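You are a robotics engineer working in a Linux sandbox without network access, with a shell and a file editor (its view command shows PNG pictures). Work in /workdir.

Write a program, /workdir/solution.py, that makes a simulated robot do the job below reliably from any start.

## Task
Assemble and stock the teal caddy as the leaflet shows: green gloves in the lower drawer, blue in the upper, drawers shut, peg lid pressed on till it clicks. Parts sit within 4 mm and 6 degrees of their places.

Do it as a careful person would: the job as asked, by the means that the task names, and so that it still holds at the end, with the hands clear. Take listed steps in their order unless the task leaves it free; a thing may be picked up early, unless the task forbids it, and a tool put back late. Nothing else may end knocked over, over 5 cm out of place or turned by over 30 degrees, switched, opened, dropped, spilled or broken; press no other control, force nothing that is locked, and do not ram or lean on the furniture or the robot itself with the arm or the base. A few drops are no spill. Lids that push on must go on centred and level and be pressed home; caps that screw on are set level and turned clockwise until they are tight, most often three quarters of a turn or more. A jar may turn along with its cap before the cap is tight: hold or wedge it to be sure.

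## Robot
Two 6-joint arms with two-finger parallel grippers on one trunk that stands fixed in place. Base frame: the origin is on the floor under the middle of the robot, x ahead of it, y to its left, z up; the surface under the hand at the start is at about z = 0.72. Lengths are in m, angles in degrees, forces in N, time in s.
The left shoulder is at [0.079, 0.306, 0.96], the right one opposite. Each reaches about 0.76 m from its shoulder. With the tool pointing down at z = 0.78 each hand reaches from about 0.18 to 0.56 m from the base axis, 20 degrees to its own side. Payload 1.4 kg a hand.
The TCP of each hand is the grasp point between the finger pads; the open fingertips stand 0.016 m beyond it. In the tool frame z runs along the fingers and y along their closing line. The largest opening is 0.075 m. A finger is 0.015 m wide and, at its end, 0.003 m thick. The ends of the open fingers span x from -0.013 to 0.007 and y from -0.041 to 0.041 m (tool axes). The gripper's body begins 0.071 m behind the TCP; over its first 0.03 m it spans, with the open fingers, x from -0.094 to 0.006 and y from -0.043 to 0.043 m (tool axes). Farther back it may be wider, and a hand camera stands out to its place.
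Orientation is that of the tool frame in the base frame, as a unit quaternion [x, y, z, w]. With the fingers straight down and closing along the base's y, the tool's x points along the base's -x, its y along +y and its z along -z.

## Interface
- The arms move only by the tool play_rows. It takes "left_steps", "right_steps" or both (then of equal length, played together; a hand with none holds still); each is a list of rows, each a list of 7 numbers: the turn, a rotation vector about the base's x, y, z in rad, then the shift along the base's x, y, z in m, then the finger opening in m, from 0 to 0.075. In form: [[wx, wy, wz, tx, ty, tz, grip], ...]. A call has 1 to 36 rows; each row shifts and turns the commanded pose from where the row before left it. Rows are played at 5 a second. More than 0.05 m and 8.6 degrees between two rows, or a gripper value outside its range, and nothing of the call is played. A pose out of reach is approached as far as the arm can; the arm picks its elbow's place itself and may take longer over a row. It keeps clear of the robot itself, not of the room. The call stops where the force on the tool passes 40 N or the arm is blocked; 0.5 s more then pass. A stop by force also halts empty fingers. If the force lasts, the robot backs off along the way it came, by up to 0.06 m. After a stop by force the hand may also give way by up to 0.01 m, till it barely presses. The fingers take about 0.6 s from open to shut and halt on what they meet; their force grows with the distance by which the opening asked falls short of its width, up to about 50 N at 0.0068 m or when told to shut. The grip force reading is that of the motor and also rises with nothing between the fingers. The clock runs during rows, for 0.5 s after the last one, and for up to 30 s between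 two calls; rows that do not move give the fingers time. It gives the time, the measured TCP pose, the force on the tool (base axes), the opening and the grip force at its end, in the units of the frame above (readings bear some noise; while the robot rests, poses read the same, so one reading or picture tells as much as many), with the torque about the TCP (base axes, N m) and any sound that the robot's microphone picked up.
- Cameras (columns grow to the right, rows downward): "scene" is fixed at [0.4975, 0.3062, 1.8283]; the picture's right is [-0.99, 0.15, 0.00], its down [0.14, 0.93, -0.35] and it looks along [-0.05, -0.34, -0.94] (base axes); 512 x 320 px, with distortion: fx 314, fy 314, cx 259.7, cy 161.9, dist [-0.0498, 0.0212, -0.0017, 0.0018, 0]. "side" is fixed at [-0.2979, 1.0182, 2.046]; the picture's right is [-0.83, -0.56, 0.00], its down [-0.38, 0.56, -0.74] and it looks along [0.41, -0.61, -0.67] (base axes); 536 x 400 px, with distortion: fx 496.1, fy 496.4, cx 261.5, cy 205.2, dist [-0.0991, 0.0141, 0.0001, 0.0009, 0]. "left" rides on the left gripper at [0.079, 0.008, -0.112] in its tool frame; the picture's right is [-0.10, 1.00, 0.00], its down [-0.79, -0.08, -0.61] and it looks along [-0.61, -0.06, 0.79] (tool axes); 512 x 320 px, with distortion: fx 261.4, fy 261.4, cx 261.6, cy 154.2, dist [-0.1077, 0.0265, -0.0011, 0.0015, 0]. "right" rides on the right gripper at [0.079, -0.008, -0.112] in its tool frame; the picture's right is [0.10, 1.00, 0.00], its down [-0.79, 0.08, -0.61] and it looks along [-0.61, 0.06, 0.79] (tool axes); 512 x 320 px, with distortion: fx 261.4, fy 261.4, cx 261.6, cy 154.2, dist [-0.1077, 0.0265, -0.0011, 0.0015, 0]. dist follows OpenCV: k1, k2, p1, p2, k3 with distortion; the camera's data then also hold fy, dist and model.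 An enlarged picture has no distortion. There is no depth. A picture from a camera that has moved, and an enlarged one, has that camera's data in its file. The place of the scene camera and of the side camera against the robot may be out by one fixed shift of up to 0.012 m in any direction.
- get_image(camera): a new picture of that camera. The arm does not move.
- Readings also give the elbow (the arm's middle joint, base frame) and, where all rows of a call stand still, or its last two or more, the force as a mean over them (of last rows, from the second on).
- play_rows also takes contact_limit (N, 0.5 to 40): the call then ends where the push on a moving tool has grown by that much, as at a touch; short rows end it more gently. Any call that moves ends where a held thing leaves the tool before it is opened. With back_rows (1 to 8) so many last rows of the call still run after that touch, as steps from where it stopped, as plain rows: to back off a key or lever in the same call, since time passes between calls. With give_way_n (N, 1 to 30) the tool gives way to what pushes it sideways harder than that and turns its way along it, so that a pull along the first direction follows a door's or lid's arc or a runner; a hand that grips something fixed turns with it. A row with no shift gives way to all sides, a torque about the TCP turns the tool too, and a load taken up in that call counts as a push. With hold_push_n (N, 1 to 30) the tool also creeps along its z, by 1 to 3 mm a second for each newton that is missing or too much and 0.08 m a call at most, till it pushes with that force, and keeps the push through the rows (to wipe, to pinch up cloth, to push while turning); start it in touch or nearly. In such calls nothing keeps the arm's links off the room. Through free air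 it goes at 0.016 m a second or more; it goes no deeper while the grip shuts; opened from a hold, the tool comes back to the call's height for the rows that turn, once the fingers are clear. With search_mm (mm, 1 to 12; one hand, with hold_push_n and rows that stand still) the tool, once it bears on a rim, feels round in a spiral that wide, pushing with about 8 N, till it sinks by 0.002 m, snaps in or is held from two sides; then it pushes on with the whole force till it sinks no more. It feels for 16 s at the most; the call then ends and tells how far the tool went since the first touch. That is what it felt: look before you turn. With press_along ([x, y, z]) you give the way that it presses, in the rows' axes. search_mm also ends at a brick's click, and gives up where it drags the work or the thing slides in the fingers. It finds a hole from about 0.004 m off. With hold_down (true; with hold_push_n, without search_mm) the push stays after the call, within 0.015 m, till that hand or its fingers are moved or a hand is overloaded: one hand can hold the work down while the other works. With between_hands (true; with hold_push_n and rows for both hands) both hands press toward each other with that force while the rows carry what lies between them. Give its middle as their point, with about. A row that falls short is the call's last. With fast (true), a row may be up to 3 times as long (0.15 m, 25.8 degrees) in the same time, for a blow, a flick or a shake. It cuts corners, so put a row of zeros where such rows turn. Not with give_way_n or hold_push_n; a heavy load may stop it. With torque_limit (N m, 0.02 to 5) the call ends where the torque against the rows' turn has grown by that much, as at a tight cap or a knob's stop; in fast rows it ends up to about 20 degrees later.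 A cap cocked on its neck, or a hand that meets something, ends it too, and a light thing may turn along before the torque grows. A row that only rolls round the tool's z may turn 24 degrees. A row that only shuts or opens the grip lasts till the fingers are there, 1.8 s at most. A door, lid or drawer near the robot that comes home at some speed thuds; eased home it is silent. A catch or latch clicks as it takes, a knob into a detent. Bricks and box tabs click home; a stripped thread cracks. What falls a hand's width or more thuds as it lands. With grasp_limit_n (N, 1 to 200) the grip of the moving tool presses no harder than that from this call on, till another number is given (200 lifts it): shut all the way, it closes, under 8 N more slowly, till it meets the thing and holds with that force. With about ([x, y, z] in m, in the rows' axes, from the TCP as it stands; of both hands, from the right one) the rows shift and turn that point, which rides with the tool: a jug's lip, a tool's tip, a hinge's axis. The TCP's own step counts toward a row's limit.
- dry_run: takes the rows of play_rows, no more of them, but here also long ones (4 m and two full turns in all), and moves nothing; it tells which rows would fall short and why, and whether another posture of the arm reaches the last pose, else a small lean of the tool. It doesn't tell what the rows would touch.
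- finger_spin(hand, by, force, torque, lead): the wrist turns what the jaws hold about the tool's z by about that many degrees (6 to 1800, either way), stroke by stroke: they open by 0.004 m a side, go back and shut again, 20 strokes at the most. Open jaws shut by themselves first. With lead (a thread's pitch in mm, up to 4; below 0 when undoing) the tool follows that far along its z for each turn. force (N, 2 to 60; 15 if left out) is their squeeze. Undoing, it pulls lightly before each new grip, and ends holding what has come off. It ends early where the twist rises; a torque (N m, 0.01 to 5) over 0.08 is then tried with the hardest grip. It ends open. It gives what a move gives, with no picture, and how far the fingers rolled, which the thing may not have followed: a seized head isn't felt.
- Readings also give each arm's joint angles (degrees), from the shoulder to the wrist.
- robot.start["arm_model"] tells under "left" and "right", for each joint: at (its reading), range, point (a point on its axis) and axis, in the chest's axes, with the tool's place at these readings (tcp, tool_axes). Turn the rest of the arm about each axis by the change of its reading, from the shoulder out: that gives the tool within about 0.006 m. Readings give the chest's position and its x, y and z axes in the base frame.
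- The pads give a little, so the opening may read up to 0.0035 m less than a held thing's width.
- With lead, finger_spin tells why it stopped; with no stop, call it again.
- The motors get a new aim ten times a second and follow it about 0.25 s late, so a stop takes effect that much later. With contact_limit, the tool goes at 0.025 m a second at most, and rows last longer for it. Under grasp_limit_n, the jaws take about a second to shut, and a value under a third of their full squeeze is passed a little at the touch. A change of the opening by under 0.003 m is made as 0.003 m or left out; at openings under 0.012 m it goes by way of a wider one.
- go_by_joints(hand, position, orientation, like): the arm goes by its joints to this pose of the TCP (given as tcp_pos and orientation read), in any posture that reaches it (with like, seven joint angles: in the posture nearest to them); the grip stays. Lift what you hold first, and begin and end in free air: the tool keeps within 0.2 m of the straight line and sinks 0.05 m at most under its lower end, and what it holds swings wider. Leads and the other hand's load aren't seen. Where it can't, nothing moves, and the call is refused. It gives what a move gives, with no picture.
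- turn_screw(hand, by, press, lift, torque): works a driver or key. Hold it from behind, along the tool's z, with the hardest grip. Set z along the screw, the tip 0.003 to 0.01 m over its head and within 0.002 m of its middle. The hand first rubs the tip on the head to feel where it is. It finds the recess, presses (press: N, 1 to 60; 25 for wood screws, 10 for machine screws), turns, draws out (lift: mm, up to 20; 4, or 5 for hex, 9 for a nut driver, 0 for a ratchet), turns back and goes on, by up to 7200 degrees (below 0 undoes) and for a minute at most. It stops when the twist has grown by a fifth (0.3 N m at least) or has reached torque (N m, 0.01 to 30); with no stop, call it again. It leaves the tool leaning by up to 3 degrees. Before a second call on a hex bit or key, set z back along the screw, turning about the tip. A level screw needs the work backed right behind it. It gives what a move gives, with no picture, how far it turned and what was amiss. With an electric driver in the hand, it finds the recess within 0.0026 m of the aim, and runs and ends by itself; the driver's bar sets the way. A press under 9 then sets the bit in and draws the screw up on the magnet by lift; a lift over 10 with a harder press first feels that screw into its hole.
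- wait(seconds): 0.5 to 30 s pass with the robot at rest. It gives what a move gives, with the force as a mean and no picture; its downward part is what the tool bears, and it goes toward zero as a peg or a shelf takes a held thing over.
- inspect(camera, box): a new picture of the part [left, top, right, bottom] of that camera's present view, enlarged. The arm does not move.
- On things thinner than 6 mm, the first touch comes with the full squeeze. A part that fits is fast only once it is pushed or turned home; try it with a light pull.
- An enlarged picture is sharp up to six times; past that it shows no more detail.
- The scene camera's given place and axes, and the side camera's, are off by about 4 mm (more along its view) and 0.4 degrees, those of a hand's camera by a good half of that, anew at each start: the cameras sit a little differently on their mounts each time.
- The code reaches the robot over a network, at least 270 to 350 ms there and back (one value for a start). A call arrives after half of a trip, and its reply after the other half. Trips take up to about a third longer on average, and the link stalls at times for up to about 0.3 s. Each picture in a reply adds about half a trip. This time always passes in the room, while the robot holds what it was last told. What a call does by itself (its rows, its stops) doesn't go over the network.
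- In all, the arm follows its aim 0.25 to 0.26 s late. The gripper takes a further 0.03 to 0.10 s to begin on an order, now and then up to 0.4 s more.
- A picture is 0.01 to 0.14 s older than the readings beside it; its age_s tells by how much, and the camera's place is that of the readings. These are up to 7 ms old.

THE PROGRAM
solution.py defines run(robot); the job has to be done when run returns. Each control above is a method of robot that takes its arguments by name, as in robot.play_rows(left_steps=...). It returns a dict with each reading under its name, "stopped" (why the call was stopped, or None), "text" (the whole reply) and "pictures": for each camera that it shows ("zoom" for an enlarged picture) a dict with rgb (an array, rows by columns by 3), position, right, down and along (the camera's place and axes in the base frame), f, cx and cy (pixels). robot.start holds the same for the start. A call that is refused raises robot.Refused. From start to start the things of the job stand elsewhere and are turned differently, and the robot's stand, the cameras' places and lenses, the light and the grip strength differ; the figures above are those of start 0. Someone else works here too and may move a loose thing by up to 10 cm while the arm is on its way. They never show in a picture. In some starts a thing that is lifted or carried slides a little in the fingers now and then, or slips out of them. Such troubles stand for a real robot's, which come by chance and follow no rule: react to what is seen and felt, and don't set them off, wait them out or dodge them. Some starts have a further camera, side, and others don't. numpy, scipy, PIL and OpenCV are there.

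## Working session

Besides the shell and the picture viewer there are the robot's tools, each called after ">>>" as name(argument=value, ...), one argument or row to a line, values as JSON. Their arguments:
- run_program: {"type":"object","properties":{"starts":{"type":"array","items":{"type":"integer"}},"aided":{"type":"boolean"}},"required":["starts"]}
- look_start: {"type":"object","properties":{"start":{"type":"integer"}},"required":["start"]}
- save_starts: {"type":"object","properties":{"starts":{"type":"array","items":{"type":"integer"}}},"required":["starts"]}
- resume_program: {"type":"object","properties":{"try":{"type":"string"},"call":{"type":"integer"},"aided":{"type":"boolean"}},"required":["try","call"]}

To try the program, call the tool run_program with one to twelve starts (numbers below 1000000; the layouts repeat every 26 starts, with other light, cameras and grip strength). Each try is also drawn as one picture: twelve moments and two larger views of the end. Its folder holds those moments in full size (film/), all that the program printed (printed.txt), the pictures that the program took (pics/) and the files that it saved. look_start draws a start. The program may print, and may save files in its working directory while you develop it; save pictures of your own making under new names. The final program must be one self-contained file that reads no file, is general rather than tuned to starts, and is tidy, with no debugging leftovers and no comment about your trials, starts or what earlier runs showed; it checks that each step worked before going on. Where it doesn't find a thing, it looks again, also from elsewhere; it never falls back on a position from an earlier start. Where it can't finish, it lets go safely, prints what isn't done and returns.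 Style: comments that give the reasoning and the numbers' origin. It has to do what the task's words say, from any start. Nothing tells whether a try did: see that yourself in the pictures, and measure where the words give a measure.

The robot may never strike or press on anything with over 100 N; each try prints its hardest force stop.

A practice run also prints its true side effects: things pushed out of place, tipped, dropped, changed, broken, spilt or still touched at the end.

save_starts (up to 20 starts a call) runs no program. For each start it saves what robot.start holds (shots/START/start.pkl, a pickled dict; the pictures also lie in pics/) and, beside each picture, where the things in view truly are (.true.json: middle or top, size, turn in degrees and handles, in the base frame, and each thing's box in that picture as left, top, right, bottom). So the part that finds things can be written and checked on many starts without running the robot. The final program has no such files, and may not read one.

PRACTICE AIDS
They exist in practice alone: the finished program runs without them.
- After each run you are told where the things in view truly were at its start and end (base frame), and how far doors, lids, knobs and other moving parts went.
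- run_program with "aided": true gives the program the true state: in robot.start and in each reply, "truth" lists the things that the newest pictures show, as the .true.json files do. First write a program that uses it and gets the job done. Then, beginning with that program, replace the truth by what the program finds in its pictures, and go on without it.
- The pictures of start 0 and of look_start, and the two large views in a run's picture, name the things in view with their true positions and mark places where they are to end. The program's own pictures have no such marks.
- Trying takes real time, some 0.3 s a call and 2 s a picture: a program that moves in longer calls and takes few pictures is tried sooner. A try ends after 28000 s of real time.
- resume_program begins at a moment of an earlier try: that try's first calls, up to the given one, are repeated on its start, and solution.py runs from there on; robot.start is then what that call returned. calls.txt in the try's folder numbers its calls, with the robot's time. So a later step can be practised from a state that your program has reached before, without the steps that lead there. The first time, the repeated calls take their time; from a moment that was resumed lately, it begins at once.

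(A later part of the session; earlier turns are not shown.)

```bash
cd /workdir && cat src/kin.py src/shapes.py
```

```text
"""Assembles and stocks the teal caddy, in the order of its leaflet.

The arms are soft and their readings are degrees off, while the parts fit with half a millimetre to spare.
So everything rests on pictures: each thing has a solid model whose edges are fitted to them, and one
Gaussian belief holds the places of the things together with the errors of the arms and the cameras.
Shapes are given in mm and all else in m; the shapes were measured in enlarged pictures.
"""
import contextlib
import itertools
import math

import cv2
import numpy as np
from scipy.spatial import ConvexHull
from scipy.spatial.transform import Rotation


# ---------------------------------------------------------------- rigid motions and the arm's geometry

def rot(v):
    return cv2.Rodrigues(np.asarray(v, float).reshape(3, 1))[0]


def rotvec(R):
    return Rotation.from_matrix(R).as_rotvec()


def pose(R=None, p=(0, 0, 0)):
    T = np.eye(4)
    if R is not None:
        T[:3, :3] = R
    T[:3, 3] = p
    return T


def shift(x, y, z):
    """A pure shift, given in mm."""
    return pose(None, (x / 1000, y / 1000, z / 1000))


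def turn(x=0.0, y=0.0, z=0.0):
    """A pure turn, given as a rotation vector in degrees."""
    return pose(rot(np.radians([x, y, z])))


def turned(T, degrees):
    """T turned about the vertical through its own origin."""
    return pose(turn(z=degrees)[:3, :3] @ T[:3, :3], T[:3, 3])


def inv(T):
    return pose(T[:3, :3].T, -T[:3, :3].T @ T[:3, 3])


def apply(T, X):
    return np.asarray(X, float) @ T[:3, :3].T + T[:3, 3]


def nudged(T, twist):
    return T @ pose(rot(twist[3:]), twist[:3])


def twist_between(A, B):
    """The shift and turn, in A's axes, that take A to B."""
    D = inv(A) @ B
    return np.r_[D[:3, 3], rotvec(D[:3, :3])]


def apart(A, B):
    """How far two poses are from each other, in mm and degrees."""
    twist = twist_between(A, B)
    return 1000 * np.linalg.norm(twist[:3]), math.degrees(np.linalg.norm(twist[3:]))


def adjoint(T):
    """Takes a twist in T's own axes to one about the base's origin."""
    A = np.zeros((6, 6))
    A[:3, :3] = A[3:, 3:] = T[:3, :3]
    A[:3, 3:] = np.cross(T[:3, 3], T[:3, :3].T).T
    return A


def heading(T):
    return math.degrees(math.atan2(T[1, 0], T[0, 0]))


def aim(azimuth, tilt, roll=0.0):
    """The tool leaning by tilt from straight down, its fingers pointing toward azimuth and its camera behind."""
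    return turn(z=azimuth) @ turn(y=180 - tilt) @ turn(z=roll)


def angle_about(axis, a, b):
    """The signed angles from a to b, seen along the axis."""
    dot = lambda u, v: (u * v).sum(-1)
    return np.arctan2(dot(axis, np.cross(a, b)), dot(a, b) - dot(a, axis) * dot(b, axis))


def spun(axis, angle, v):
    """The vectors v turned about the axis by these angles."""
    c, s = np.cos(angle)[:, None], np.sin(angle)[:, None]
    return v * c + np.cross(axis, v) * s + axis * (axis * v).sum(-1, keepdims=True) * (1 - c)


class Chain:
    """An arm as its model tells it: a swivel, three joints in one plane and a wrist whose two axes meet."""

    USED = [0, 1, 3, 4, 5, 6]

    def __init__(self, model, chest):
        take = lambda key: np.array(model[key], float)[self.USED]
        self.at, self.range = np.radians(take('at')), np.radians(take('range'))
        self.point = apply(chest, take('point'))
        axis = take('axis') @ chest[:3, :3].T
        self.axis = axis / np.linalg.norm(axis, axis=1)[:, None]
        self.tool = chest @ pose(Rotation.from_matrix(np.array(model['tool_axes']).T).as_matrix(), model['tcp'])

    def forward(self, q):
        return self.links(q)[0]

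    def carry(self, q, point):
        """Where a point of the tool's frame lies for each row of joint angles."""
        X = apply(self.tool, point)
        for i in reversed(range(6)):
            X = self.point[i] + spun(self.axis[i], q[:, i] - self.at[i], X - self.point[i])
        return X

    def links(self, q):
        """The tool's pose, and a point on each joint's axis with its direction."""
        T = np.eye(4)
        points, axes = np.empty((6, 3)), np.empty((6, 3))
        for i in range(6):
            points[i], axes[i] = apply(T, self.point[i]), T[:3, :3] @ self.axis[i]
            R = rot(self.axis[i] * (q[i] - self.at[i]))
            T = T @ pose(R, self.point[i] - R @ self.point[i])
        return T @ self.tool, points, axes

    def inverse(self, goals, least=0.0):
        """Joint angles for tool poses, and the elbow's bend that these need (below 0: out of reach).

        The elbow is up and stays bent by the least angle given, even if the tool then falls short.
        """
        P, A, n = self.point, self.axis, self.axis[1]
        G = np.reshape(goals, (-1, 4, 4)) @ inv(self.tool)
        R = G[:, :3, :3]
        rest = P[5] + A[5] * (A[5] @ (P[4] - P[5]))
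        wrist = R @ rest + G[:, :3, 3] - P[0]
        swivel = angle_about(A[0], np.cross(n, [0, 0, 1.0]), wrist)
        wrist, along, across = (spun(A[0], -swivel, v) for v in (wrist, R @ A[5], R @ A[4]))
        hinge = np.cross(n, along) * np.sign(A[4] @ np.cross(n, A[5]))
        hinge /= np.maximum(np.linalg.norm(hinge, axis=1), 1e-9)[:, None]
        pitch = angle_about(n, A[4], hinge)
        span = P[0] + wrist - spun(n, pitch, rest - P[3]) - P[1]
        upper, fore = P[2] - P[1], P[3] - P[2]
        cosine = ((span ** 2).sum(1) - upper @ upper - fore @ fore) / (2 * math.sqrt((upper @ upper) * (fore @ fore)))
        bend = np.arccos(np.clip(cosine, -1, 1))
        elbow = np.maximum(bend, least) - angle_about(n, upper, fore)
        shoulder = angle_about(n, upper + spun(n, elbow, fore), span)
        q = self.at + np.c_[swivel, shoulder, elbow, pitch - shoulder - elbow,
                            angle_about(hinge, spun(n, pitch, A[5]), along), angle_about(along, hinge, across)]
        middle = self.range.mean(1)
        return (q - middle + math.pi) % (2 * math.pi) - math.pi + middle, bend - np.maximum(cosine - 1, 0)


# ---------------------------------------------------------------- shapes

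# The parts tray's floor: the table top at 0.72 and 4 mm of tray.
TRAY_Z = 0.724
# Colours as they show from above in neutral light, in which the tray is GREY.
GREY, TABLE, WHITE, TEAL = (112, 114, 118), (62, 62, 66), (205, 205, 205), (42, 135, 135)
BLACK, DARK = (48, 48, 48), (70, 72, 75)
# A drawer's floor gets less light than its rim.
SHELTERED = (135, 135, 135)


class Solid:
    """A convex piece of a thing: the hull of points given in mm. One that isn't sharp hides things but has no edges to fit."""

    def __init__(self, points, colour, sharp=True):
        hull = ConvexHull(np.asarray(points, float) / 1000)
        self.corners, self.triangles = hull.points[hull.vertices], hull.points[hull.simplices]
        self.colour, self.sharp = np.asarray(colour, float), sharp
        middle = self.corners.mean(0)
        self.ball = np.r_[middle, np.linalg.norm(self.corners - middle, axis=1).max()]
        planes, face = np.unique(hull.equations.round(7) + 0.0, axis=0, return_inverse=True)
        self.normals, self.offsets, face = planes[:, :3], -planes[:, 3], face.ravel()
        i, k = np.nonzero(face[:, None] < face[hull.neighbors])
        self.edges = np.stack([self.triangles[i, k - 1], self.triangles[i, k - 2]], 1)
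        self.edge_faces = np.c_[face[i], face[hull.neighbors[i, k]]]
        a, b = self.normals[self.edge_faces.T]
        # Facets of a round wall meet at 30 degrees or less: those edges show only as outline.
        self.crease = (a * b).sum(1) < 0.8


def box(x, y, z, colour, sharp=True):
    return Solid(list(itertools.product(x, y, z)), colour, sharp)


def rounded(x, y, z, radius):
    """Points on a box whose edges are rounded."""
    a, b = np.radians(np.meshgrid((0, 30, 60, 90), (0, 30, 60, 90))).reshape(2, -1)
    corner = radius * (1 - np.c_[np.cos(a) * np.cos(b), np.sin(a) * np.cos(b), np.sin(b)])
    return np.vstack([np.array(at) + corner * inward for at, inward in
                      zip(itertools.product(x, y, z), itertools.product((1, -1), repeat=3))])


def lathe(*steps):
    """A round thing from (height, radius, colour of the stretch above)."""
    a = np.arange(24) * math.pi / 12
    # 1.005: a 24-sided ring is on average that much narrower than the circle through its corners.
    ring = lambda z, r: np.c_[1.005 * r * np.cos(a), 1.005 * r * np.sin(a), np.full(24, z)]
    return [Solid(np.vstack([ring(*low[:2]), ring(*high[:2])]), low[2]) for low, high in zip(steps, steps[1:]) if high[0] > low[0]]


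def rim(x, y, z, thick, colour):
    inner = (y[0] + thick, y[1] - thick)
    return [box(x, (y[0], inner[0]), z, colour), box(x, (inner[1], y[1]), z, colour),
            box((x[0], x[0] + thick), inner, z, colour), box((x[1] - thick, x[1]), inner, z, colour)]


def caddy_shape():
    """The caddy about the middle of its foot: its front is toward -x, the drawer tower toward +y."""
    side = [(-75, 3), (75, 3), (75, 61.6), (10.5, 61.6), (-75, 39.3)]
    solids = [Solid([(x, y, z) for x, z in side for y in (-130, -127)], TEAL)]
    blocks = [((-75, 75), (-130, 130), (0, 3)),
              ((-75, 75), (127, 130), (3, 104.5)), ((-75, 75), (25, 28), (3, 104.5)), ((72, 75), (28, 127), (3, 104.5)),
              ((72, 75), (-127, 25), (3, 61.6)), ((-75, -72), (-127, 25), (3, 39.3)),
              ((-75, 72), (28, 35.4), (49.5, 52.7)), ((-75, 72), (119.6, 127), (49.5, 52.7))]
    for a, b in (-5.3, -2.5), (2.5, 5.3):
        blocks += [((a, b), (-127, -123.4), (3, 48.6)), ((a, b), (21.4, 25), (3, 48.6))]
        for y in -25, -77:
            blocks += [((-29.8, -8.3), (y + a, y + b), (3, 11.5)), ((-72, -68.4), (y + a, y + b), (3, 31))]
        blocks += [((8.3, 29.8), (a - 51, b - 51), (3, 11.5)), ((68.4, 72), (a - 51, b - 51), (3, 37))]
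    return solids + [box(*block, TEAL) for block in blocks]


def divider_shape(length, height):
    return [box((-length / 2, length / 2), (-2, 2), (0, height), WHITE)]


def holder_shape(length):
    return [box((-length / 2, length / 2), y, (0, 13.4), DARK) for y in ((-6.4, -2.5), (2.5, 6.4))]


def trimmed(boxes, radius):
    """Boxes that together make up a larger one, with the edges of that one rounded."""
    spans = [1000 * np.array([s.corners.min(0), s.corners.max(0)]) for s in boxes]
    points = rounded(*zip(np.min(spans, (0, 1)), np.max(spans, (0, 1))), radius)
    return [Solid(np.clip(points, *span), s.colour) for s, span in zip(boxes, spans)]


def drawer_shape():
    """A drawer about the middle of its box's foot, the handle toward -x."""
    return (trimmed(rim((-72.8, 72.8), (-47.3, 47.3), (0, 44), 2.5, WHITE), 1.8) + [box((-70.3, 70.3), (-44.8, 44.8), (0, 3), SHELTERED)]
            + trimmed([box((-92.8, -71), (-5, 5), (12, 33.5), WHITE)], 1.5))


def lid_shape():
    x, y = (-75, 75), (-52.5, 52.5)
    return (trimmed([box(x, y, (5, 7.6), WHITE)] + rim(x, y, (7.6, 17.2), 2.8, WHITE), 2)
            + [box((-71.5, 71.5), (-49, 49), (0, 5), WHITE)] + lathe((7.6, 11, WHITE), (41.3, 11, WHITE), (45.3, 7, WHITE)))


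def glove_shape(glove, band):
    stretches = ((-55, -23.5), glove), ((-23.5, 23.5), band), ((23.5, 55), glove)
    return trimmed([box(x, (-28.3, 28.3), (0, 21.4), colour) for x, colour in stretches], 7)


def tray_shape():
    x, y = (-190, 190), (-390, 390)
    return [box(x, y, (-4, 0), GREY)] + rim(x, y, (0, 14), 3, GREY)


def tape_shape():
    """A ring of 24 wedges round a white core."""
    def wedges(inner, outer, colour):
        for a in np.arange(24) * math.pi / 12:
            ring = [(r * math.cos(b), r * math.sin(b)) for r, b in
                    ((inner, a), (outer, a), (outer, a + math.pi / 12), (inner, a + math.pi / 12))]
            yield Solid([(x, y, z) for x, y in ring for z in (0, 25)], colour)
    return [*wedges(14.5, 24.5, (205, 160, 110)), *wedges(12.7, 14.5, WHITE)]


PINK, BROWN, YELLOW, PURPLE = (200, 115, 155), (115, 60, 25), (215, 190, 35), (95, 50, 160)
PALE, CREAM = (200, 185, 195), (190, 185, 165)
SHAPES = dict(
    # What stands behind the tray, the leaflet among it, begins 25 mm from its rim and is kept clear of as a wall.
    beyond=[box((215, 300), (-600, 600), (0, 400), TABLE)],
    tray=tray_shape(), caddy=caddy_shape(), drawer=drawer_shape(), lid=lid_shape(), tape=tape_shape(),
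    long=divider_shape(151, 58), short=divider_shape(69, 46),
    long_holder=holder_shape(79), short_holder=holder_shape(40),
    green=glove_shape((155, 205, 165), (35, 125, 55)), blue=glove_shape((135, 170, 215), (20, 55, 160)),
    red=[box((-18, 18), (-28, 28), (0, 80), (190, 32, 30))],
    pink=lathe((0, 19, PINK), (12, 19, PALE), (69, 19, PINK), (78, 19, PINK), (93, 11, WHITE), (112, 11, WHITE)),
    brown=lathe((0, 14.3, BROWN), (9, 14.3, CREAM), (44, 14.3, BROWN), (51, 14.3, BROWN), (60, 9.6, BLACK), (78, 9.6, BLACK)),
    yellow=lathe((0, 19.1, YELLOW), (69, 19.1, YELLOW), (69, 19.5, YELLOW), (80, 19.5, YELLOW)),
    purple=lathe((0, 17.5, WHITE), (13, 17.5, PURPLE), (62, 17.5, WHITE), (75, 17.5, WHITE), (75, 15.6, PURPLE), (75.2, 15.6, PURPLE)))


def hand_shape(opening):
    """The fingers at this opening (m) and the gripper's body, in the tool's frame."""
    # Each ring: z, its span in x, and how far its inner and outer face lie outside the opening.
    rings = [(13.5, -5.6, 4.9, 0.1, 3.3), (-1, -18.7, 4.3, 0, 5.2), (-26, -40.9, 5.7, 1.5, 12.2),
             (-54, -85, 5.3, 5, 24.6), (-64.5, -85, 5.3, 5, 24.6)]
    solids = [box((-92, 6), (-48, 48), (-88, -67), BLACK, False)]
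    for side in -1, 1:
        y = lambda outside: side * (500 * opening + outside)
        corners = [[(a, y(i), z), (b, y(i), z), (b, y(o), z), (a, y(o), z)] for z, a, b, i, o in rings]
        solids += [Solid(low + high, BLACK) for low, high in zip(corners, corners[1:])]
    return solids


def wrist_shape(camera_y):
    """What lies behind the gripper's body: the motors, and the camera on its stalk."""
    return [box((-80, -8), (-36, 36), (-250, -88), BLACK), box((-8, 70), (-10, 10), (-140, -110), BLACK),
            box((64, 99), (camera_y - 14, camera_y + 14), (-135, -99), BLACK)]


def skin(solids, step):
    """Points about this far apart all over the solids."""
    points = []
    for a, b, c in np.vstack([s.triangles for s in solids]):
        n = int(np.linalg.norm([b - a, c - a, c - b], axis=1).max() / step) + 1
        i, j = np.tril_indices(n + 1)
        points.append(a + np.outer(i, b - a) / n + np.outer(j, c - b) / n)
    points = np.vstack(points)
    return points[np.unique(np.round(points / (0.6 * step)), axis=0, return_index=True)[1]]
```

```bash
cd /workdir && cat src/debug.py build.py t/a.py lg.sh replay.py ed.py; ls runs | tail -12
```

```text
# ---------------------------------------------------------------- development only
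import pickle, sys, types, time, os
np.set_printoptions(precision=2, suppress=True, linewidth=220)
DEV = types.SimpleNamespace(calls=0, truth={}, spent={}, t0=time.time(), show=True, quiet=False)


def note(*a, out=False):
    words = [f'[{DEV.calls}]'] + [f'{x:.2f}' if isinstance(x, (float, np.floating)) else x for x in a]
    with open('log.txt', 'a') as f:
        print(*words, file=f)
    if out:
        print(*words)


def tw(A, B):
    t = twist_between(A, B)
    return np.r_[t[:3] * 1000, np.degrees(t[3:])]


class Counted:
    def __init__(self, robot):
        self.robot, self.start, self.Refused = robot, robot.start, robot.Refused
        self.log('start', {}, self.start)

    def log(self, name, kw, r):
        if type(self.robot).__name__ != 'Replay':
            r = dict(r, pictures={c: {k: v for k, v in p.items() if k != 'rgb'} for c, p in (r.get('pictures') or {}).items()})
            with open('replies.pkl', 'ab') as f:
                pickle.dump((DEV.calls, name, kw, r), f)

    def __getattr__(self, name):
        def call(**kw):
            t = time.time()
            r = getattr(self.robot, name)(**kw)
            DEV.spent[name] = np.add(DEV.spent.get(name, 0), (1, time.time() - t, max(len(kw.get('left_steps', [])), len(kw.get('right_steps', [])))))
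            DEV.calls += 1
            self.log(name, kw, r)
            if r.get('truth'):
                DEV.truth = r['truth']
            return r
        return call


def tell(arm):
    r = arm.reply
    text = [l for l in r['text'].splitlines() if any(w in l.lower() for w in ('sound', 'click', 'thud', 'heard', 'felt', 'sank', 'touch', 'reach'))]
    if not DEV.quiet or text or r['stopped']:
        note(' ', arm.hand[0], 'tcp', arm.tool.world()[:3, 3] * 1000, 'lag', (arm.chain.forward(arm.joints.q)[:3, 3] - arm.chain.forward(arm.aim)[:3, 3]) * 1000,
             'F', r[arm.hand + '_ft_force'], 'op', 1000 * arm.opening, r['stopped'] or '', *text)


def show(bench, pics, name, hits=None):
    if hits is not None:
        note('look', name, ' '.join(f"{getattr(t, 'kind', 'hand')}:{support(h):.2f}/{len(h)}" for t, h in hits.items() if len(h) > 8 and 'holder' not in getattr(t, 'kind', '')))
    if not DEV.show:
        return
    ims, scene = [], bench.scene()
    with open('looks.pkl', 'ab') as f:
        pickle.dump(dict(call=DEV.calls, name=name, truth=DEV.truth, things=[(t.kind, t.world(), t.parent is not None and t.parent is not bench.caddy) for t in scene[:-2]],
                         hands=[(a.tool.world(), a.opening) for a in bench.arms],
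                         pics=[dict(p.raw, pose=p.node.world(), rgb=cv2.imencode('.jpg', p.raw['rgb'], [cv2.IMWRITE_JPEG_QUALITY, 96])[1])
                               for p in (pics if isinstance(pics, list) else [pics])]), f)
    for pic in pics if isinstance(pics, list) else [pics]:
        scale = 1.5 if pic.size[1] < 400 else 1
        im = cv2.resize(np.clip(pic.rgb[:, :, ::-1] * 1.3, 0, 255).astype(np.uint8), None, fx=scale, fy=scale, interpolation=cv2.INTER_CUBIC)
        for o in bench.belief.outlines([pic], scene[1:], scene):
            o.measure(3)
            for (u, v), w, s in zip((o.uv + 0.5) * scale - 0.5, o.match(2.0)[1], o.clear):
                cv2.circle(im, (int(round(u)), int(round(v))), 1, (0, 255, 0) if w > 0.25 else ((0, 0, 255) if s else (255, 0, 255)), -1)
        ims.append(im)
    cv2.imwrite(f'o{DEV.calls:03d}_{name}.jpg', np.hstack(ims), [cv2.IMWRITE_JPEG_QUALITY, 88])


def true_of(part):
    """The truth about a thing; of a Thing, as the believed middle less the true one."""
    name = part if isinstance(part, str) else part.kind
    found = [t for t in DEV.truth or [] if dict(lid='peg lid').get(name, name) in t['name']]
    if isinstance(part, str):
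        return [(*(round(1000 * v) for v in t['centre']), t['yaw'], t['tilt']) for t in found]
    middle = apply(part.world(), (part.low + part.high) / 2)
    t = min(found, key=lambda t: np.linalg.norm(middle - t['centre']), default=None)
    return '' if t is None else f"off {np.round(1000 * (middle - t['centre'])).astype(int)} tilt {t['tilt']}"


def tell_plan(value, f):
    g = f.grasp
    note('plan', f.step.name, f.arm.hand, value, 'turn', heading(inv(f.step.seat) @ f.seat), 'last', f.last[2, 3] * 1000, 'at', g[:3, 3] * 1000,
         'azimuth', round(math.degrees(math.atan2(g[1, 2], g[0, 2]))), 'tilt', round(math.degrees(math.acos(-g[2, 2]))))


class Saver(pickle.Pickler):
    def persistent_id(self, obj):
        if isinstance(obj, Counted):
            return ('robot',)
        if isinstance(obj, Step):
            return ('step', STEPS.index(obj))
        if isinstance(obj, type) and globals().get(obj.__name__) is obj and obj is not Rotation:
            return ('class', obj.__name__)
        return None

    def reducer_override(self, obj):
        if not isinstance(obj, type) and globals().get(type(obj).__name__) is type(obj) and not isinstance(obj, Counted):
            state = {k: v for k, v in obj.__dict__.items()}
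            if isinstance(obj, Thing):
                state['solids'] = None
            if isinstance(obj, Picture):
                state['changes'], state['maps'], state['rgb'], state['raw'] = {}, {}, None, None
            if isinstance(obj, Arm):
                state['skins'], state['reply'] = {}, None
            return object.__new__, (type(obj),), state
        return NotImplemented


def checkpoint(job, name):
    note('checkpoint', name, f'real {time.time() - DEV.t0:.0f} s, cpu {time.process_time():.0f} s', DEV.spent)
    with open(f'ck{DEV.calls:03d}.pkl', 'wb') as f:
        Saver(f).dump(job)


def load_job(path, robot):
    class Loader(pickle.Unpickler):
        def persistent_load(self, pid):
            return robot if pid[0] == 'robot' else STEPS[pid[1]] if pid[0] == 'step' else globals()[pid[1]]
    job = Loader(open(path, 'rb')).load()
    DEV.calls = int(os.path.basename(path)[2:-4])
    for n in job.belief.nodes:
        if isinstance(n, Thing):
            n.solids, n.round = SHAPES[n.kind], YAWS.get(n.kind) == [0]
    for a in job.arms:
        a.heard = getattr(a, 'heard', '')
        a.back, a.tool.solids = wrist_shape(1000 * a.mount[1, 3]), hand_shape(a.opening)
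    return job
"""build.py [final] | [main file] [checkpoint]"""
import sys,re
mods=['kin','shapes','vision','belief','arm','plan','bench','job']
src=''.join(open(f'/workdir/src/{m}.py').read() for m in mods)
a=sys.argv[1:]
if a[:1]==['final']:
    src=''.join(l for l in src.splitlines(True) if not l.rstrip().endswith('#dev'))
else:
    src+=open('/workdir/src/debug.py').read()
    ck=[x for x in a if x.endswith('.pkl')]
    def clock(p):
        n=int(p[-7:-4]); return [float(l.split()[1]) for l in open('/workdir/'+p[:-9]+'calls.txt') if l.split()[:1]==[str(n)]][0]
    src+=f"\nRESUME = {[(clock(p),'/workdir/'+p) for p in ck]!r}\n"
    for x in a:
        if x.endswith('.py'): src+='\n\n'+open(x).read()
        elif '=' in x: src+=x+'\n'
compile(src,'solution.py','exec')
open('/workdir/solution.py','w').write(src)
def run(robot):
    robot = Counted(robot)
    if RESUME:
        job = load_job(min(RESUME, key=lambda r: abs(r[0] - robot.start['clock']))[1], robot)
    else:
        job = Job(robot)
        job.begin()
    try:
        for step in STEPS[len(job.done):globals().get('UNTIL', 99)]:
            checkpoint(job, step.name)
            job.carry_out(step)
    except Trouble as t:
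        note('TROUBLE', t, out=True)
    checkpoint(job, 'end')
    job.finish()
#!/bin/bash
# lg.sh run [from [to]] : compact log
awk -v a=${2:-0} -v b=${3:-99999} '{ if (match($0,/^\[[0-9]+\]/)) n=substr($0,2,RLENGTH-2)+0; if (n>=a && n<=b) print }' /workdir/runs/$1/log.txt | sed -E 's/  +/ /g; s/\[ /[/g; s/ \]/]/g; s/ lag \[[^]]*\]//; s/ real .*//' | python3 -c "
import sys,re
for l in sys.stdin:
    l=l.rstrip()
    if ' look ' in l and '$V'=='':
        l=' '.join(w for w in l.split() if ':' not in w or float(w.split(':')[1].split('/')[0])<0.5 or w.startswith('caddy'))
    print(re.sub(r'(\d\.\d)\d+',r'\1',l) if ' look ' not in l else l)
" | cut -c1-220
"""replay.py rundir [prof] : runs the present solution.py on the recorded replies"""
import sys,os,pickle,cv2,glob

def records(d):
    out=[]
    with open(d+'/replies.pkl','rb') as f:
        while True:
            try: out.append(pickle.load(f))
            except EOFError: return out
class Replay:
    class Refused(Exception): pass
    def __init__(s,d):
        s.d=d; s.rec=records(d)
        files=[f for f in sorted(glob.glob(d+'/pics/*.png'),key=lambda f:int(os.path.basename(f).split('_')[0])) if not os.path.basename(f).startswith('000')]
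        taken=[r[0] for r in s.rec if r[1] in('get_image','inspect')]
        s.files=dict(zip(taken[::-1],files[::-1]))
        s.start=s.fill(s.rec.pop(0))
    def fill(s,rec):
        n,name,kw,r=rec
        for c,p in r['pictures'].items():
            f=s.files.get(n,f'{s.d}/pics/000_{c}.png')
            if os.path.exists(f): p['rgb']=cv2.imread(f)[:,:,::-1].copy()
        return r
    def __getattr__(s,name):
        def call(**kw):
            # skips surplus moves, repeats missing ones
            if name in('get_image','inspect'):
                while s.rec and s.rec[0][1]!=name: s.last=s.rec.pop(0)
            elif s.rec and s.rec[0][1]!=name: return s.fill(s.last)
            if not s.rec: raise SystemExit
            rec=s.rec.pop(0)
            if name=='play_rows': s.last=rec
            return s.fill(rec)
        return call
if __name__=='__main__':
    d=os.path.abspath(sys.argv[1])
    ns={'__name__':'sol'}; exec(compile(open('/workdir/solution.py').read(),'/workdir/solution.py','exec'),ns)
    os.makedirs('/tmp/rp',exist_ok=True); os.chdir('/tmp/rp'); [os.remove(f) for f in glob.glob('*')]
    r=Replay(d)
    skip=[int(a) for a in sys.argv[2:] if a.isdigit()]
    if skip:
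        while r.rec[0][0]<=skip[0]:
            rec=r.rec.pop(0)
            if rec[1]=='play_rows': r.last=rec
        if skip[1:]: r.rec=[x for x in r.rec if x[0]<=skip[1]]
    if 'prof' in sys.argv:
        import cProfile,pstats
        ns['DEV'].show=False
        pr=cProfile.Profile()
        try: pr.runcall(ns['run'],r)
        except SystemExit: pass
        pstats.Stats(pr).sort_stats('cumtime').print_stats(32)
    else: ns['run'](r)
"""Helpers for editing the sources: from ed import *"""
def sub(f,a,b,n=1):
    f=f if '/' in f else f'/workdir/src/{f}.py'; s=open(f).read(); assert a in s,(f,a); open(f,'w').write(s.replace(a,b,n))
def span(f,a,b,new):
    f=f if '/' in f else f'/workdir/src/{f}.py'; s=open(f).read(); i=s.index(a); j=s.index(b,i) if b else len(s); open(f,'w').write(s[:i]+new+s[j:])
027_start110
027_start114
027_start117
027_start122
028_start100
028_start104
028_start106
028_start110
029_start104
029_start106
029_start110
029_start116
```

```bash
cd /workdir && ./lg.sh 029_start110 | grep -n -E "plan|TROUBLE|slid|watch|check|checkpoint" | head -100; cat lagstat.py
```

```text
50:[24] checkpoint the long divider
51:[24] slide right [659.2 -124.1] -1.1 to [643.2 -148.1] -20.0 at 0.0 tilt 50.0
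75:[44] slid [0.3 1.0 0.2 0.0 0.0 0.2] [(649, -139, 776, -108.0, 0)]
76:[44] plan the long divider right 0.9 turn 0.0 last 0.0 at [-50. 0. 55.] azimuth 0 tilt 40
83:[48] watch 0.9 0.9 [459.3 -140.0 914.9]
117:[80] check the long divider [0.7 -0.5 0.6 -0.3 -0.0 -0.1] 0.7/189 off [-5 -7 0] tilt 0
118:[80] checkpoint the back divider
119:[80] slide right [645.5 -146.8] -19.5 to [635.2 -140.1] 0.0 at 0.0 tilt 55.0
143:[99] slid [0.3 -2.9 0.2 0.0 0.0 -0.3] [(639, -137, 776, -89.0, 0)]
144:[99] plan the back divider right 1.2 turn 0.0 last 0.0 at [-5. 0. 42.] azimuth 0 tilt 40
150:[102] watch 0.5 0.5 [471.5 32.1 1041.4]
177:[127] check the back divider [0.5 0.1 0.3 -0.0 0.1 0.0] 0.8/46 off [-4 -8 -1] tilt 0
178:[127] checkpoint the front right divider
179:[127] plan the front right divider right 1.3 turn 0.0 last 0.0 at [-5. 0. 42.] azimuth 0 tilt 20
180:[127] watch 0.6 0.7 [471.1 31.6 1040.4]
205:[150] check the front right divider [0.8 -0.1 0.5 -0.0 0.2 -0.1] 0.8/82 off [-5 -6 -1] tilt 0
206:[150] checkpoint the front left divider
207:[150] plan the front left divider right 1.2 turn 0.0 last 0.0 at [-15. 0. 42.] azimuth 0 tilt 20
213:[153] watch 0.6 0.6 [430.7 -37.4 935.5]
241:[179] check the front left divider [0.8 0.2 0.5 -0.0 0.3 -0.0] 0.8/66 off [-3 -7 -1] tilt 0
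242:[179] checkpoint the lower drawer
243:[179] plan the lower drawer left 1.2 turn 0.0 last 0.0 at [-96. 0. 29.] azimuth 0 tilt 45
251:[183] watch 1.0 1.0 [451.4 -245.1 857.2]
313:[241] TROUBLE the lower drawer does not go into the tower
314:[241] checkpoint trouble
324:[251] watch 1.0 1.0 [454.8 -242.5 858.6]
369:[292] check the lower drawer [-0.6 -0.2 0.9 -0.0 0.0 -0.1] 0.8/152 off [-2 -7 0] tilt 0
370:[292] checkpoint the green gloves
371:[292] TROUBLE the green gloves is not seen, or neither arm can bring it to its place
372:[292] checkpoint trouble
379:[300] TROUBLE the green gloves is not seen, or neither arm can bring it to its place
380:[300] checkpoint trouble
381:[304] TROUBLE the green gloves is not seen, or neither arm can bring it to its place
382:[304] checkpoint trouble
383:[308] TROUBLE the green gloves is not seen, or neither arm can bring it to its place
384:[308] checkpoint trouble
385:[312] TROUBLE the green gloves is not seen, or neither arm can bring it to its place
386:[312] checkpoint trouble
387:[312] TROUBLE the green gloves could not be fitted
388:[312] checkpoint end
from off import *
from replay import records
def series(run,hand):
    R=records('/workdir/runs/'+run); st=R[0][3]
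    ch=Chain(st['arm_model'][hand], pose(np.array(st['chest axes']).T, st['chest position']))
    cmd=ch.tool.copy(); out=[]; qr0=ch.at
    for n,name,kw,r in R[1:]:
        if name=='play_rows' and hand+'_steps' in kw:
            path=[cmd]
            for row in kw[hand+'_steps']: cmd=pose(rot(row[:3])@cmd[:3,:3],cmd[:3,3]+row[3:6]); path.append(cmd)
            rd=pose(Rotation.from_quat(r[hand+'_orientation']).as_matrix(),r[hand+'_tcp_pos'])
            qc=ch.inverse(path)[0]; qr=ch.inverse(rd)[0][0]
            out.append((n,np.degrees(qc),np.degrees(qr),np.degrees(qr-qr0),r)); qr0=qr
            if r['stopped']: cmd=rd
    return out
if __name__=='__main__':
    for n,qc,qr,dr,r in series(sys.argv[1],sys.argv[2]):
        if int(sys.argv[3])<=n<=int(sys.argv[4]): print(n,len(qc)-1,'dcmd',qc[-1]-qc[0],'dread',dr,'lag',qc[-1]-qr)
```

```bash
cd /workdir && ./lg.sh 029_start110 180 292; python3 lagstat.py 029_start110 left 195 290
```

```text
[180] r tcp [199.5 -446.5 957.6] F [0.6, -0.5, 0.4] op 12.9
[180] route top 961.6 ease 1.0
[181] l tcp [198.8 450.0 960.7] F [-0.3, 0.4, -0.1] op 75.0
[181] route top 957.6 ease 1.0
[182] r tcp [451.6 -245.3 856.2] F [-1.3, 0.6, -1.1] op 12.9
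[183] look right caddy:0.85/209 drawer:0.45/13
[183] watch 1.0 1.0 [451.4 -245.1 857.2]
[183] route top 960.7 ease 1.0
[184] l tcp [580.6 85.4 797.2] F [3.2, -1.2, -1.2] op 27.4
[185] look left caddy:0.78/104
[186] l tcp [578.8 87.1 772.0] F [-0.2, -0.1, 1.7] op 27.4
[187] look left caddy:0.81/74
[188] l tcp [582.0 86.9 753.5] F [-0.8, 0.5, 0.2] op 27.4
[189] l tcp [583.5 86.6 754.6] F [0.7, -0.5, 0.5] op 9.2
[189] route top 898.5 ease 1.0
[190] l tcp [384.9 -63.4 792.6] F [0.2, 0.1, -0.2] op 9.2
[192] look left caddy:0.85/258 lid:0.45/34
[192] at [-163.0 1.3 18.8 0.4 5.5 -0.2] in hand [1.9 -0.0 -0.9 0. 0.2 0.0] off [-3 -4 1] tilt 6
[193] l tcp [388.2 -65.1 767.9] F [2.8, -3.4, -0.8] op 9.2
[195] look left caddy:0.83/202 long:0.26/19
[195] at [-156.4 0.3 0.4 0.3 3.3 0.0] in hand [1.8 -0. -0.5 0. 0.3 0.0] off [-3 -5 1] tilt 3
[196] l tcp [392.6 -63.8 763.7] F [0.4, -1.1, 0.1] op 9.2
[198] reconsider drawer 0.5 0.5
[198] look left caddy:0.84/188 drawer:0.49/80 lid:0.29/29 brown:0.49/13 long:0.06/19
[198] at [-153.5 -2.1 0.0 0.0 2.1 -0.4] in hand [2.2 -0. -1.0 0.0 0.3 0.1] off [-3 -4 1] tilt 2
[199] l tcp [392.6 -65.1 765.3] F [-0.3, 3.3, 0.1] op 9.2
[201] look left caddy:0.83/186 lid:0.27/29 long:0.17/21
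[201] at [-152.4 -0.3 1.6 0.1 2.1 0.1] in hand [1.9 0.0 -0.9 0.0 0.3 0.1] off [-3 -4 1] tilt 2
[202] l tcp [396.3 -66.8 764.3] F [-2.7, 0.6, 0.5] op 9.2
[204] look left caddy:0.87/209 drawer:0.47/75 lid:0.34/30 long:0.20/19
[204] at [-149.7 -6.5 -1.2 0.2 2.7 -1.3] in hand [2.2 0.0 -1.0 0.0 0.3 0.1] off [-3 -4 1] tilt 3
[205] l tcp [387.6 -62.9 767.6] F [0.3, 0.7, -0.2] op 9.2
[207] look left caddy:0.82/194 lid:0.44/31 long:0.36/20
[207] at [-156.0 4.4 0.8 0.4 3.0 0.4] in hand [1.5 0.0 -0.2 0.0 0.3 0.1] off [-3 -4 1] tilt 3
[208] l tcp [392.4 -66.8 770.1] F [-0.4, 1.8, -0.6] op 9.2
[210] look left caddy:0.83/203 lid:0.35/31 long:0.39/21
[210] at [-151.1 -2.9 7.6 -0.3 1.7 -0.2] in hand [1.7 0.0 -0.5 0.1 0.3 0.1] off [-3 -4 1] tilt 2
[211] l tcp [393.7 -64.9 767.2] F [0.3, 0.1, 0.6] op 9.2
[213] look left caddy:0.82/186 lid:0.34/31 long:0.23/20
[213] at [-151.8 -1.8 4.2 -0.3 1.8 -0.1] in hand [2.0 0.0 -0.9 0.1 0.3 0.1] off [-2 -4 1] tilt 2
[214] l tcp [393.2 -65.1 767.2] F [-0.6, 0.8, 0.3] op 9.2
[216] look left caddy:0.82/186 lid:0.34/30 long:0.31/21
[216] at [-151.4 0.0 4.0 0.1 1.9 0.1] in hand [1.7 0.0 -0.5 0.1 0.3 0.1] off [-3 -4 1] tilt 2
[217] l tcp [398.7 -64.9 764.8] F [-1.2, -0.1, 0.6] op 9.2
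[219] look left caddy:0.87/194 lid:0.37/32 long:0.24/19
[219] at [-148.7 -2.4 -0.7 0.2 2.7 -0.2] in hand [2.0 0.0 -0.9 0.2 0.4 0.1] off [-3 -4 1] tilt 3
[220] l tcp [388.1 -63.4 765.6] F [2.6, -2.7, -2.1] op 9.2
[222] look left caddy:0.81/195 lid:0.39/30 brown:0.43/14 long:0.23/19
[222] at [-157.2 1.8 -1.8 0.3 3.3 -0.0] in hand [1.4 0.0 -0.2 0.2 0.3 0.1] off [-3 -4 1] tilt 3
[223] l tcp [393.2 -63.9 766.9] F [0.2, 0.1, 0.5] op 9.2
[225] look left caddy:0.83/188 lid:0.35/29 long:0.29/20
[225] at [-152.8 -1.8 3.3 -0.4 2.0 -0.1] in hand [1.8 0.0 -0.6 0.2 0.3 0.2] off [-3 -4 1] tilt 2
[226] l tcp [394.3 -64.0 765.1] F [-1.2, 1.5, 0.3] op 9.2
[228] look left caddy:0.82/184 lid:0.31/30 long:0.09/21
[228] at [-151.6 -0.7 2.2 -0.0 1.9 -0.0] in hand [1.7 0.0 -0.7 0.2 0.4 0.2] off [-3 -5 1] tilt 2
[229] l tcp [400.0 -64.1 763.5] F [-3.7, 3.5, 1.9] op 9.2
[231] look left caddy:0.86/191 lid:0.34/31 long:0.18/19
[231] at [-148.5 -2.1 -1.9 0.5 2.6 -0.0] in hand [2.0 0.0 -0.7 0.2 0.3 0.2] off [-3 -5 1] tilt 3
[232] l tcp [389.6 -62. 768.2] F [0.0, 0.1, -1.3] op 9.2
[234] look left caddy:0.81/201 lid:0.44/32 long:0.29/20
[234] at [-157.3 2.3 -0.2 0.4 3.5 0.1] in hand [1.4 0.0 -0.2 0.2 0.4 0.2] off [-2 -5 1] tilt 4
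[235] l tcp [394.5 -62.2 767.9] F [-2.0, 3.2, 0.7] op 9.2
[237] look left caddy:0.82/186 lid:0.42/33 long:0.27/21
[237] at [-152.7 -1.0 5.1 0. 1.9 -0.1] in hand [1.7 0.0 -0.5 0.3 0.4 0.2] off [-3 -4 1] tilt 2
[238] l tcp [400.9 -64.6 768.5] F [-1.7, -2.6, 0.1] op 9.2
[240] look left caddy:0.86/191 lid:0.36/32 long:0.36/19
[240] at [-150.1 -5.9 3.0 0.5 2.6 -0.4] in hand [2.1 0.0 -0.8 0.3 0.4 0.2] off [-3 -4 1] tilt 3
[241] l tcp [389.1 -60.5 759.5] F [-1.2, 3.6, 0.1] op 9.2
[241] TROUBLE the lower drawer does not go into the tower
[241] checkpoint trouble
[242] r tcp [453.4 -245.4 856.0] F [0.1, 1.0, 0.1] op 20.1
[242] route top 960.0 ease 1.0
[243] l tcp [353.1 402.2 918.2] F [0.6, -0.7, 0.5] op 9.2
[244] l tcp [196.6 451.5 960.6] F [-0.7, -0.6, 0.0] op 9.2
[244] route top 960.0 ease 1.0
[245] r tcp [199.3 -447.1 958.6] F [0.4, 0.1, -0.5] op 20.1
[249] route top 958.6 ease 1.0
[250] r tcp [455.2 -242.6 857.5] F [-1.7, 0.5, 0.0] op 20.1
[251] look right caddy:0.86/204
[251] watch 1.0 1.0 [454.8 -242.5 858.6]
[251] route top 960.6 ease 1.0
[252] l tcp [390.8 -63.7 882.7] F [1.4, -2.3, 0.5] op 9.2
[253] l tcp [390.4 -64.3 793.0] F [-1.6, 1.8, 0.9] op 9.2
[255] look left caddy:0.87/267
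[255] at [-165.3 -4.8 7.7 -0.2 9.7 -0.2] in hand [2.0 0.0 -1.0 0.3 4.9 0.2] off [-3 -4 1] tilt 10
[256] l tcp [393.7 -61.0 768.1] F [0.1, 0.1, -0.1] op 9.2
[258] look left caddy:0.84/219 lid:0.42/35 long:0.37/24
[258] at [-155.9 -0.4 0.1 0.2 3.3 -0.0] in hand [1.7 0.0 -0.7 0.3 5.0 0.2] off [-3 -4 2] tilt 4
[259] l tcp [396.7 -61.5 765.5] F [-0.3, -0.5, 0.7] op 9.2
[261] reconsider drawer 0.5 0.5
[261] look left caddy:0.85/206 lid:0.39/31 long:0.29/13
[261] at [-153.2 -1.0 1.4 0.1 2.0 0.2] in hand [1.9 0.0 -1. 0.4 5.0 0.2] off [-3 -4 1] tilt 3
[262] l tcp [402.5 -63.3 764.4] F [-2.8, 0.7, 0.0] op 9.2
[264] look left caddy:0.89/227 lid:0.31/32 long:0.31/13
[264] at [-149.8 -6.4 -1.5 0.2 2.6 -0.9] in hand [2.7 0.0 -1.9 0.4 5.0 0.2] off [-3 -4 1] tilt 3
[265] l tcp [395.2 -59.2 769.0] F [0.2, -1.6, -0.8] op 9.2
[267] look left caddy:0.81/209 lid:0.39/35 long:0.36/24
[267] at [-155.5 2.8 1.4 0.0 3.1 0.3] in hand [1.8 0.0 -0.6 0.4 5. 0.2] off [-3 -4 2] tilt 4
[268] l tcp [398.3 -60.7 769.3] F [-1.0, 0.5, 0.2] op 9.2
[270] look left caddy:0.82/209 lid:0.38/34 long:0.31/26
[270] at [-152.0 -0.6 6.2 -0.1 1.8 0.0] in hand [1.9 0.0 -1.0 0.4 5.0 0.2] off [-3 -4 1] tilt 2
[271] l tcp [398.8 -60.2 767.2] F [-0.9, 0.3, -0.8] op 9.2
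[273] reconsider drawer 0.5 0.5
[273] look left caddy:0.84/204 lid:0.32/32 long:0.34/14
[273] at [-152.5 -1.4 3.1 -0.1 2.0 -0.1] in hand [2.1 0.0 -1.3 0.4 5.1 0.3] off [-4 -4 1] tilt 3
[274] l tcp [408.5 -59.4 766.4] F [-0.4, 0.9, -0.1] op 9.2
[276] reconsider drawer 0.5 0.5
[276] look left caddy:0.87/211 lid:0.41/32 long:0.31/14
[276] at [-143.3 -1.4 2.4 0.2 2.1 -0.3] in hand [2.0 0.0 -1.2 0.5 5.1 0.3] off [-3 -5 1] tilt 3
[277] l tcp [445.4 -62.0 759.7] F [-1.5, 0.4, 0.5] op 9.2
[279] look left caddy:0.88/259 drawer:0.43/31
[279] at [-104.7 -0.6 1.0 0.0 0.4 0.0] in hand [1.7 0.0 -1.3 0.5 5.6 0.2] off [-3 -5 0] tilt 0
[280] l tcp [494.7 -63.0 759.0] F [-3.9, 3.5, 0.9] op 9.2
[282] look left caddy:0.87/314 drawer:0.04/20
[282] at [-55.2 -0.4 0.9 0.1 0.2 -0.0] in hand [1.5 0.0 -0.7 0.5 5.6 0.2] off [-3 -6 1] tilt 0
[283] l tcp [538.2 -64.6 759.0] F [-1.3, 1.4, 0.0] op 9.2
[285] look left caddy:0.83/457 drawer:0.00/21
[285] at [-11.9 -0.7 1.1 0.3 0.1 -0.0] in hand [1.7 0.0 -0.9 0.5 5.6 0.1] off [-3 -6 0] tilt 0
[286] l tcp [548.9 -64.8 758.9] F [-2.5, 1.4, -0.1] op 9.2
[288] look left caddy:0.81/519 drawer:0.00/21
[288] at [-1.0 -0.8 2.3 0.4 -0.2 -0.1] in hand [1.8 0.0 -1.0 0.5 5.2 0.1] off [-3 -7 1] tilt 0
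[289] l tcp [549.2 -65.0 758.3] F [0.1, -0.7, -0.2] op 16.2
[290] l tcp [535.2 -63.8 784.5] F [-2.9, 3.5, 0.7] op 16.2
[292] look left caddy:0.80/602 drawer:0.41/40
[292] check the lower drawer [-0.6 -0.2 0.9 -0.0 0.0 -0.1] 0.8/152 off [-2 -7 0] tilt 0
[292] checkpoint the green gloves
[292] TROUBLE the green gloves is not seen, or neither arm can bring it to its place
[292] checkpoint trouble
196 2 dcmd [-0.25  0.41  0.74 -2.42  0.65 -0.7 ] dread [-0.24  0.45  1.08 -2.92  0.47 -0.93] lag [-0.1  -0.16 -0.3  -0.09  0.65 -0.21]
199 1 dcmd [-0.14 -0.19 -0.71  0.81  0.21  0.49] dread [ 0.02  0.08 -0.73  1.09  0.34  0.57] lag [-0.26 -0.43 -0.28 -0.37  0.52 -0.28]
202 7 dcmd [-1.17  1.14 -1.69 -0.65 -0.96 -1.63] dread [-0.57  0.55 -0.9  -0.22 -1.26 -1.67] lag [-0.86  0.16 -1.07 -0.8   0.81 -0.24]
205 3 dcmd [ 1.42 -2.38  2.09  2.33  0.35  2.15] dread [ 0.61 -1.35  1.34  1.51  0.78  2.12] lag [-0.04 -0.86 -0.32  0.02  0.38 -0.21]
208 2 dcmd [ 0.01  0.95 -0.24 -2.17  0.41 -1.05] dread [ 0.15  0.13 -0.19 -1.74  0.44 -0.9 ] lag [-0.18 -0.04 -0.37 -0.42  0.35 -0.35]
211 2 dcmd [-0.27  0.32  0.17  0.17  0.03  0.37] dread [-0.25  0.3   0.23 -0.39 -0.03  0.18] lag [-0.21 -0.02 -0.43  0.14  0.4  -0.16]
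214 1 dcmd [ 0.03  0.14 -0.61  0.77  0.1   0.03] dread [ 0.06  0.25 -0.66  0.97  0.3   0.05] lag [-0.24 -0.14 -0.38 -0.05  0.2  -0.18]
217 6 dcmd [-1.12  0.96 -1.63 -0.45 -1.08 -1.41] dread [-0.77  0.84 -1.24  0.32 -1.06 -1.02] lag [-0.59 -0.02 -0.77 -0.82  0.18 -0.56]
220 3 dcmd [ 1.14 -2.06  2.46  1.26 -0.27  1.53] dread [ 0.69 -1.34  2.08 -0.05 -0.15  0.82] lag [-0.14 -0.73 -0.39  0.48  0.05  0.14]
223 2 dcmd [-0.13  0.93  0.03 -2.08  1.08 -0.69] dread [-0.13  0.04  0.19 -1.48  0.51 -0.29] lag [-0.14  0.15 -0.54 -0.12  0.62 -0.26]
226 1 dcmd [-0.11  0.41 -0.63  0.17  0.19 -0.09] dread [-0.01  0.47 -0.3  -0.11  0.4  -0.1 ] lag [-0.24  0.09 -0.87  0.16  0.41 -0.25]
229 6 dcmd [-1.18  1.15 -1.99  0.62 -0.96 -1.14] dread [-0.68  1.18 -2.26  1.68 -0.61 -0.82] lag [-0.74  0.06 -0.6  -0.9   0.07 -0.58]
232 3 dcmd [ 1.15 -2.77  2.3   1.8  -0.39  1.5 ] dread [ 0.51 -1.9   1.95  0.81 -0.56  0.92] lag [-0.1  -0.81 -0.24  0.09  0.24  0.  ]
235 2 dcmd [-0.09  0.55  0.59 -2.83  1.15 -1.02] dread [ 0.01  0.08  0.77 -2.55  0.85 -0.74] lag [-0.2  -0.34 -0.43 -0.19  0.54 -0.27]
238 7 dcmd [-1.3   1.33 -2.66  0.84 -0.94 -1.13] dread [-0.63  1.03 -2.45  1.6  -0.67 -0.89] lag [-0.88 -0.03 -0.63 -0.95  0.27 -0.52]
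241 4 dcmd [ 2.27 -1.41  6.14 -5.72  2.74  1.32] dread [ 1.54 -0.92  5.89 -6.4   2.72  1.09] lag [-0.15 -0.53 -0.38 -0.28  0.29 -0.29]
243 36 dcmd [-69.63 -40.92  15.13  40.88 -24.08 -31.4 ] dread [-69.58 -41.79  15.72  40.11 -23.82 -31.59] lag [-0.2   0.34 -0.96  0.49  0.02 -0.11]
244 9 dcmd [-30.89 -19.63   7.52  18.22 -10.83 -13.6 ] dread [-31.2  -19.67   7.48  18.4  -10.69 -13.81] lag [ 0.12  0.38 -0.93  0.31 -0.12  0.11]
252 36 dcmd [ 99.06  50.18 -37.16 -30.19  30.27  45.4 ] dread [ 99.28  49.91 -36.81 -30.54  29.67  45.54] lag [-0.09  0.65 -1.28  0.66  0.48 -0.03]
253 8 dcmd [  0.13   8.02   7.95 -15.94   0.06   0.13] dread [  0.22   8.58   7.28 -15.47   0.11   0.19] lag [-0.19  0.08 -0.6   0.18  0.43 -0.09]
256 7 dcmd [  1.43   1.92   6.59 -13.01   5.59  -1.61] dread [  1.25   2.19   6.06 -12.53   5.26  -1.77] lag [-0.   -0.19 -0.07 -0.29  0.76  0.06]
259 2 dcmd [-0.09  0.46  0.74 -2.4   0.85 -0.49] dread [ 0.21  0.61  0.4  -1.95  1.19  0.02] lag [-0.3  -0.33  0.27 -0.75  0.41 -0.45]
262 7 dcmd [-1.5   0.89 -2.02 -0.26 -1.24 -1.57] dread [-0.79  0.8  -1.5   0.36 -1.26 -1.41] lag [-1.01 -0.24 -0.24 -1.37  0.43 -0.6 ]
265 3 dcmd [ 1.28 -2.33  1.79  2.68  0.42  2.14] dread [ 0.33 -1.74  1.59  1.29  0.17  1.56] lag [-0.05 -0.84 -0.04  0.03  0.67 -0.02]
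268 2 dcmd [ 0.08  0.99  0.29 -2.42  0.59 -1.07] dread [ 0.21  0.27  0.21 -1.79  0.85 -0.64] lag [-0.18 -0.13  0.03 -0.6   0.41 -0.46]
271 1 dcmd [-0.17  0.32 -0.01 -0.19 -0.28 -0.1 ] dread [-0.13  0.27  0.17 -0.56 -0.24 -0.23] lag [-0.22 -0.09 -0.14 -0.23  0.37 -0.33]
274 7 dcmd [-1.27  1.15 -2.54  0.84 -0.61 -1.08] dread [-1.11  1.   -1.75  0.39 -0.46 -1.23] lag [-0.38  0.06 -0.93  0.22  0.23 -0.18]
277 11 dcmd [-2.94  4.52 -4.87 -3.54 -0.3  -3.94] dread [-3.04  4.8  -5.91 -2.58 -0.18 -3.82] lag [-0.28 -0.22  0.11 -0.74  0.1  -0.3 ]
280 10 dcmd [ -4.22   6.08 -11.52   2.94  -2.25  -4.32] dread [ -4.25   6.01 -11.44   2.75  -2.41  -4.48] lag [-0.24 -0.14  0.03 -0.55  0.25 -0.13]
283 10 dcmd [ -3.41   6.88 -13.84   5.2   -2.21  -3.2 ] dread [ -3.26   6.9  -13.9    5.44  -2.07  -3.02] lag [-0.39 -0.16  0.1  -0.79  0.11 -0.31]
286 3 dcmd [-0.83  2.08 -4.28  1.79 -0.56 -0.71] dread [-0.77  2.1  -4.31  1.89 -0.39 -0.73] lag [-0.45 -0.19  0.13 -0.89 -0.06 -0.29]
289 2 dcmd [0. 0. 0. 0. 0. 0.] dread [-0.02 -0.24  1.03 -1.53 -0.07 -0.36] lag [-0.42  0.06 -0.89  0.64  0.01  0.07]
290 6 dcmd [ 1.37 -6.34  6.14  0.34  1.24  0.73] dread [ 1.14 -5.85  5.59  0.47  1.43  0.78] lag [-0.19 -0.44 -0.34  0.51 -0.18  0.02]
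```

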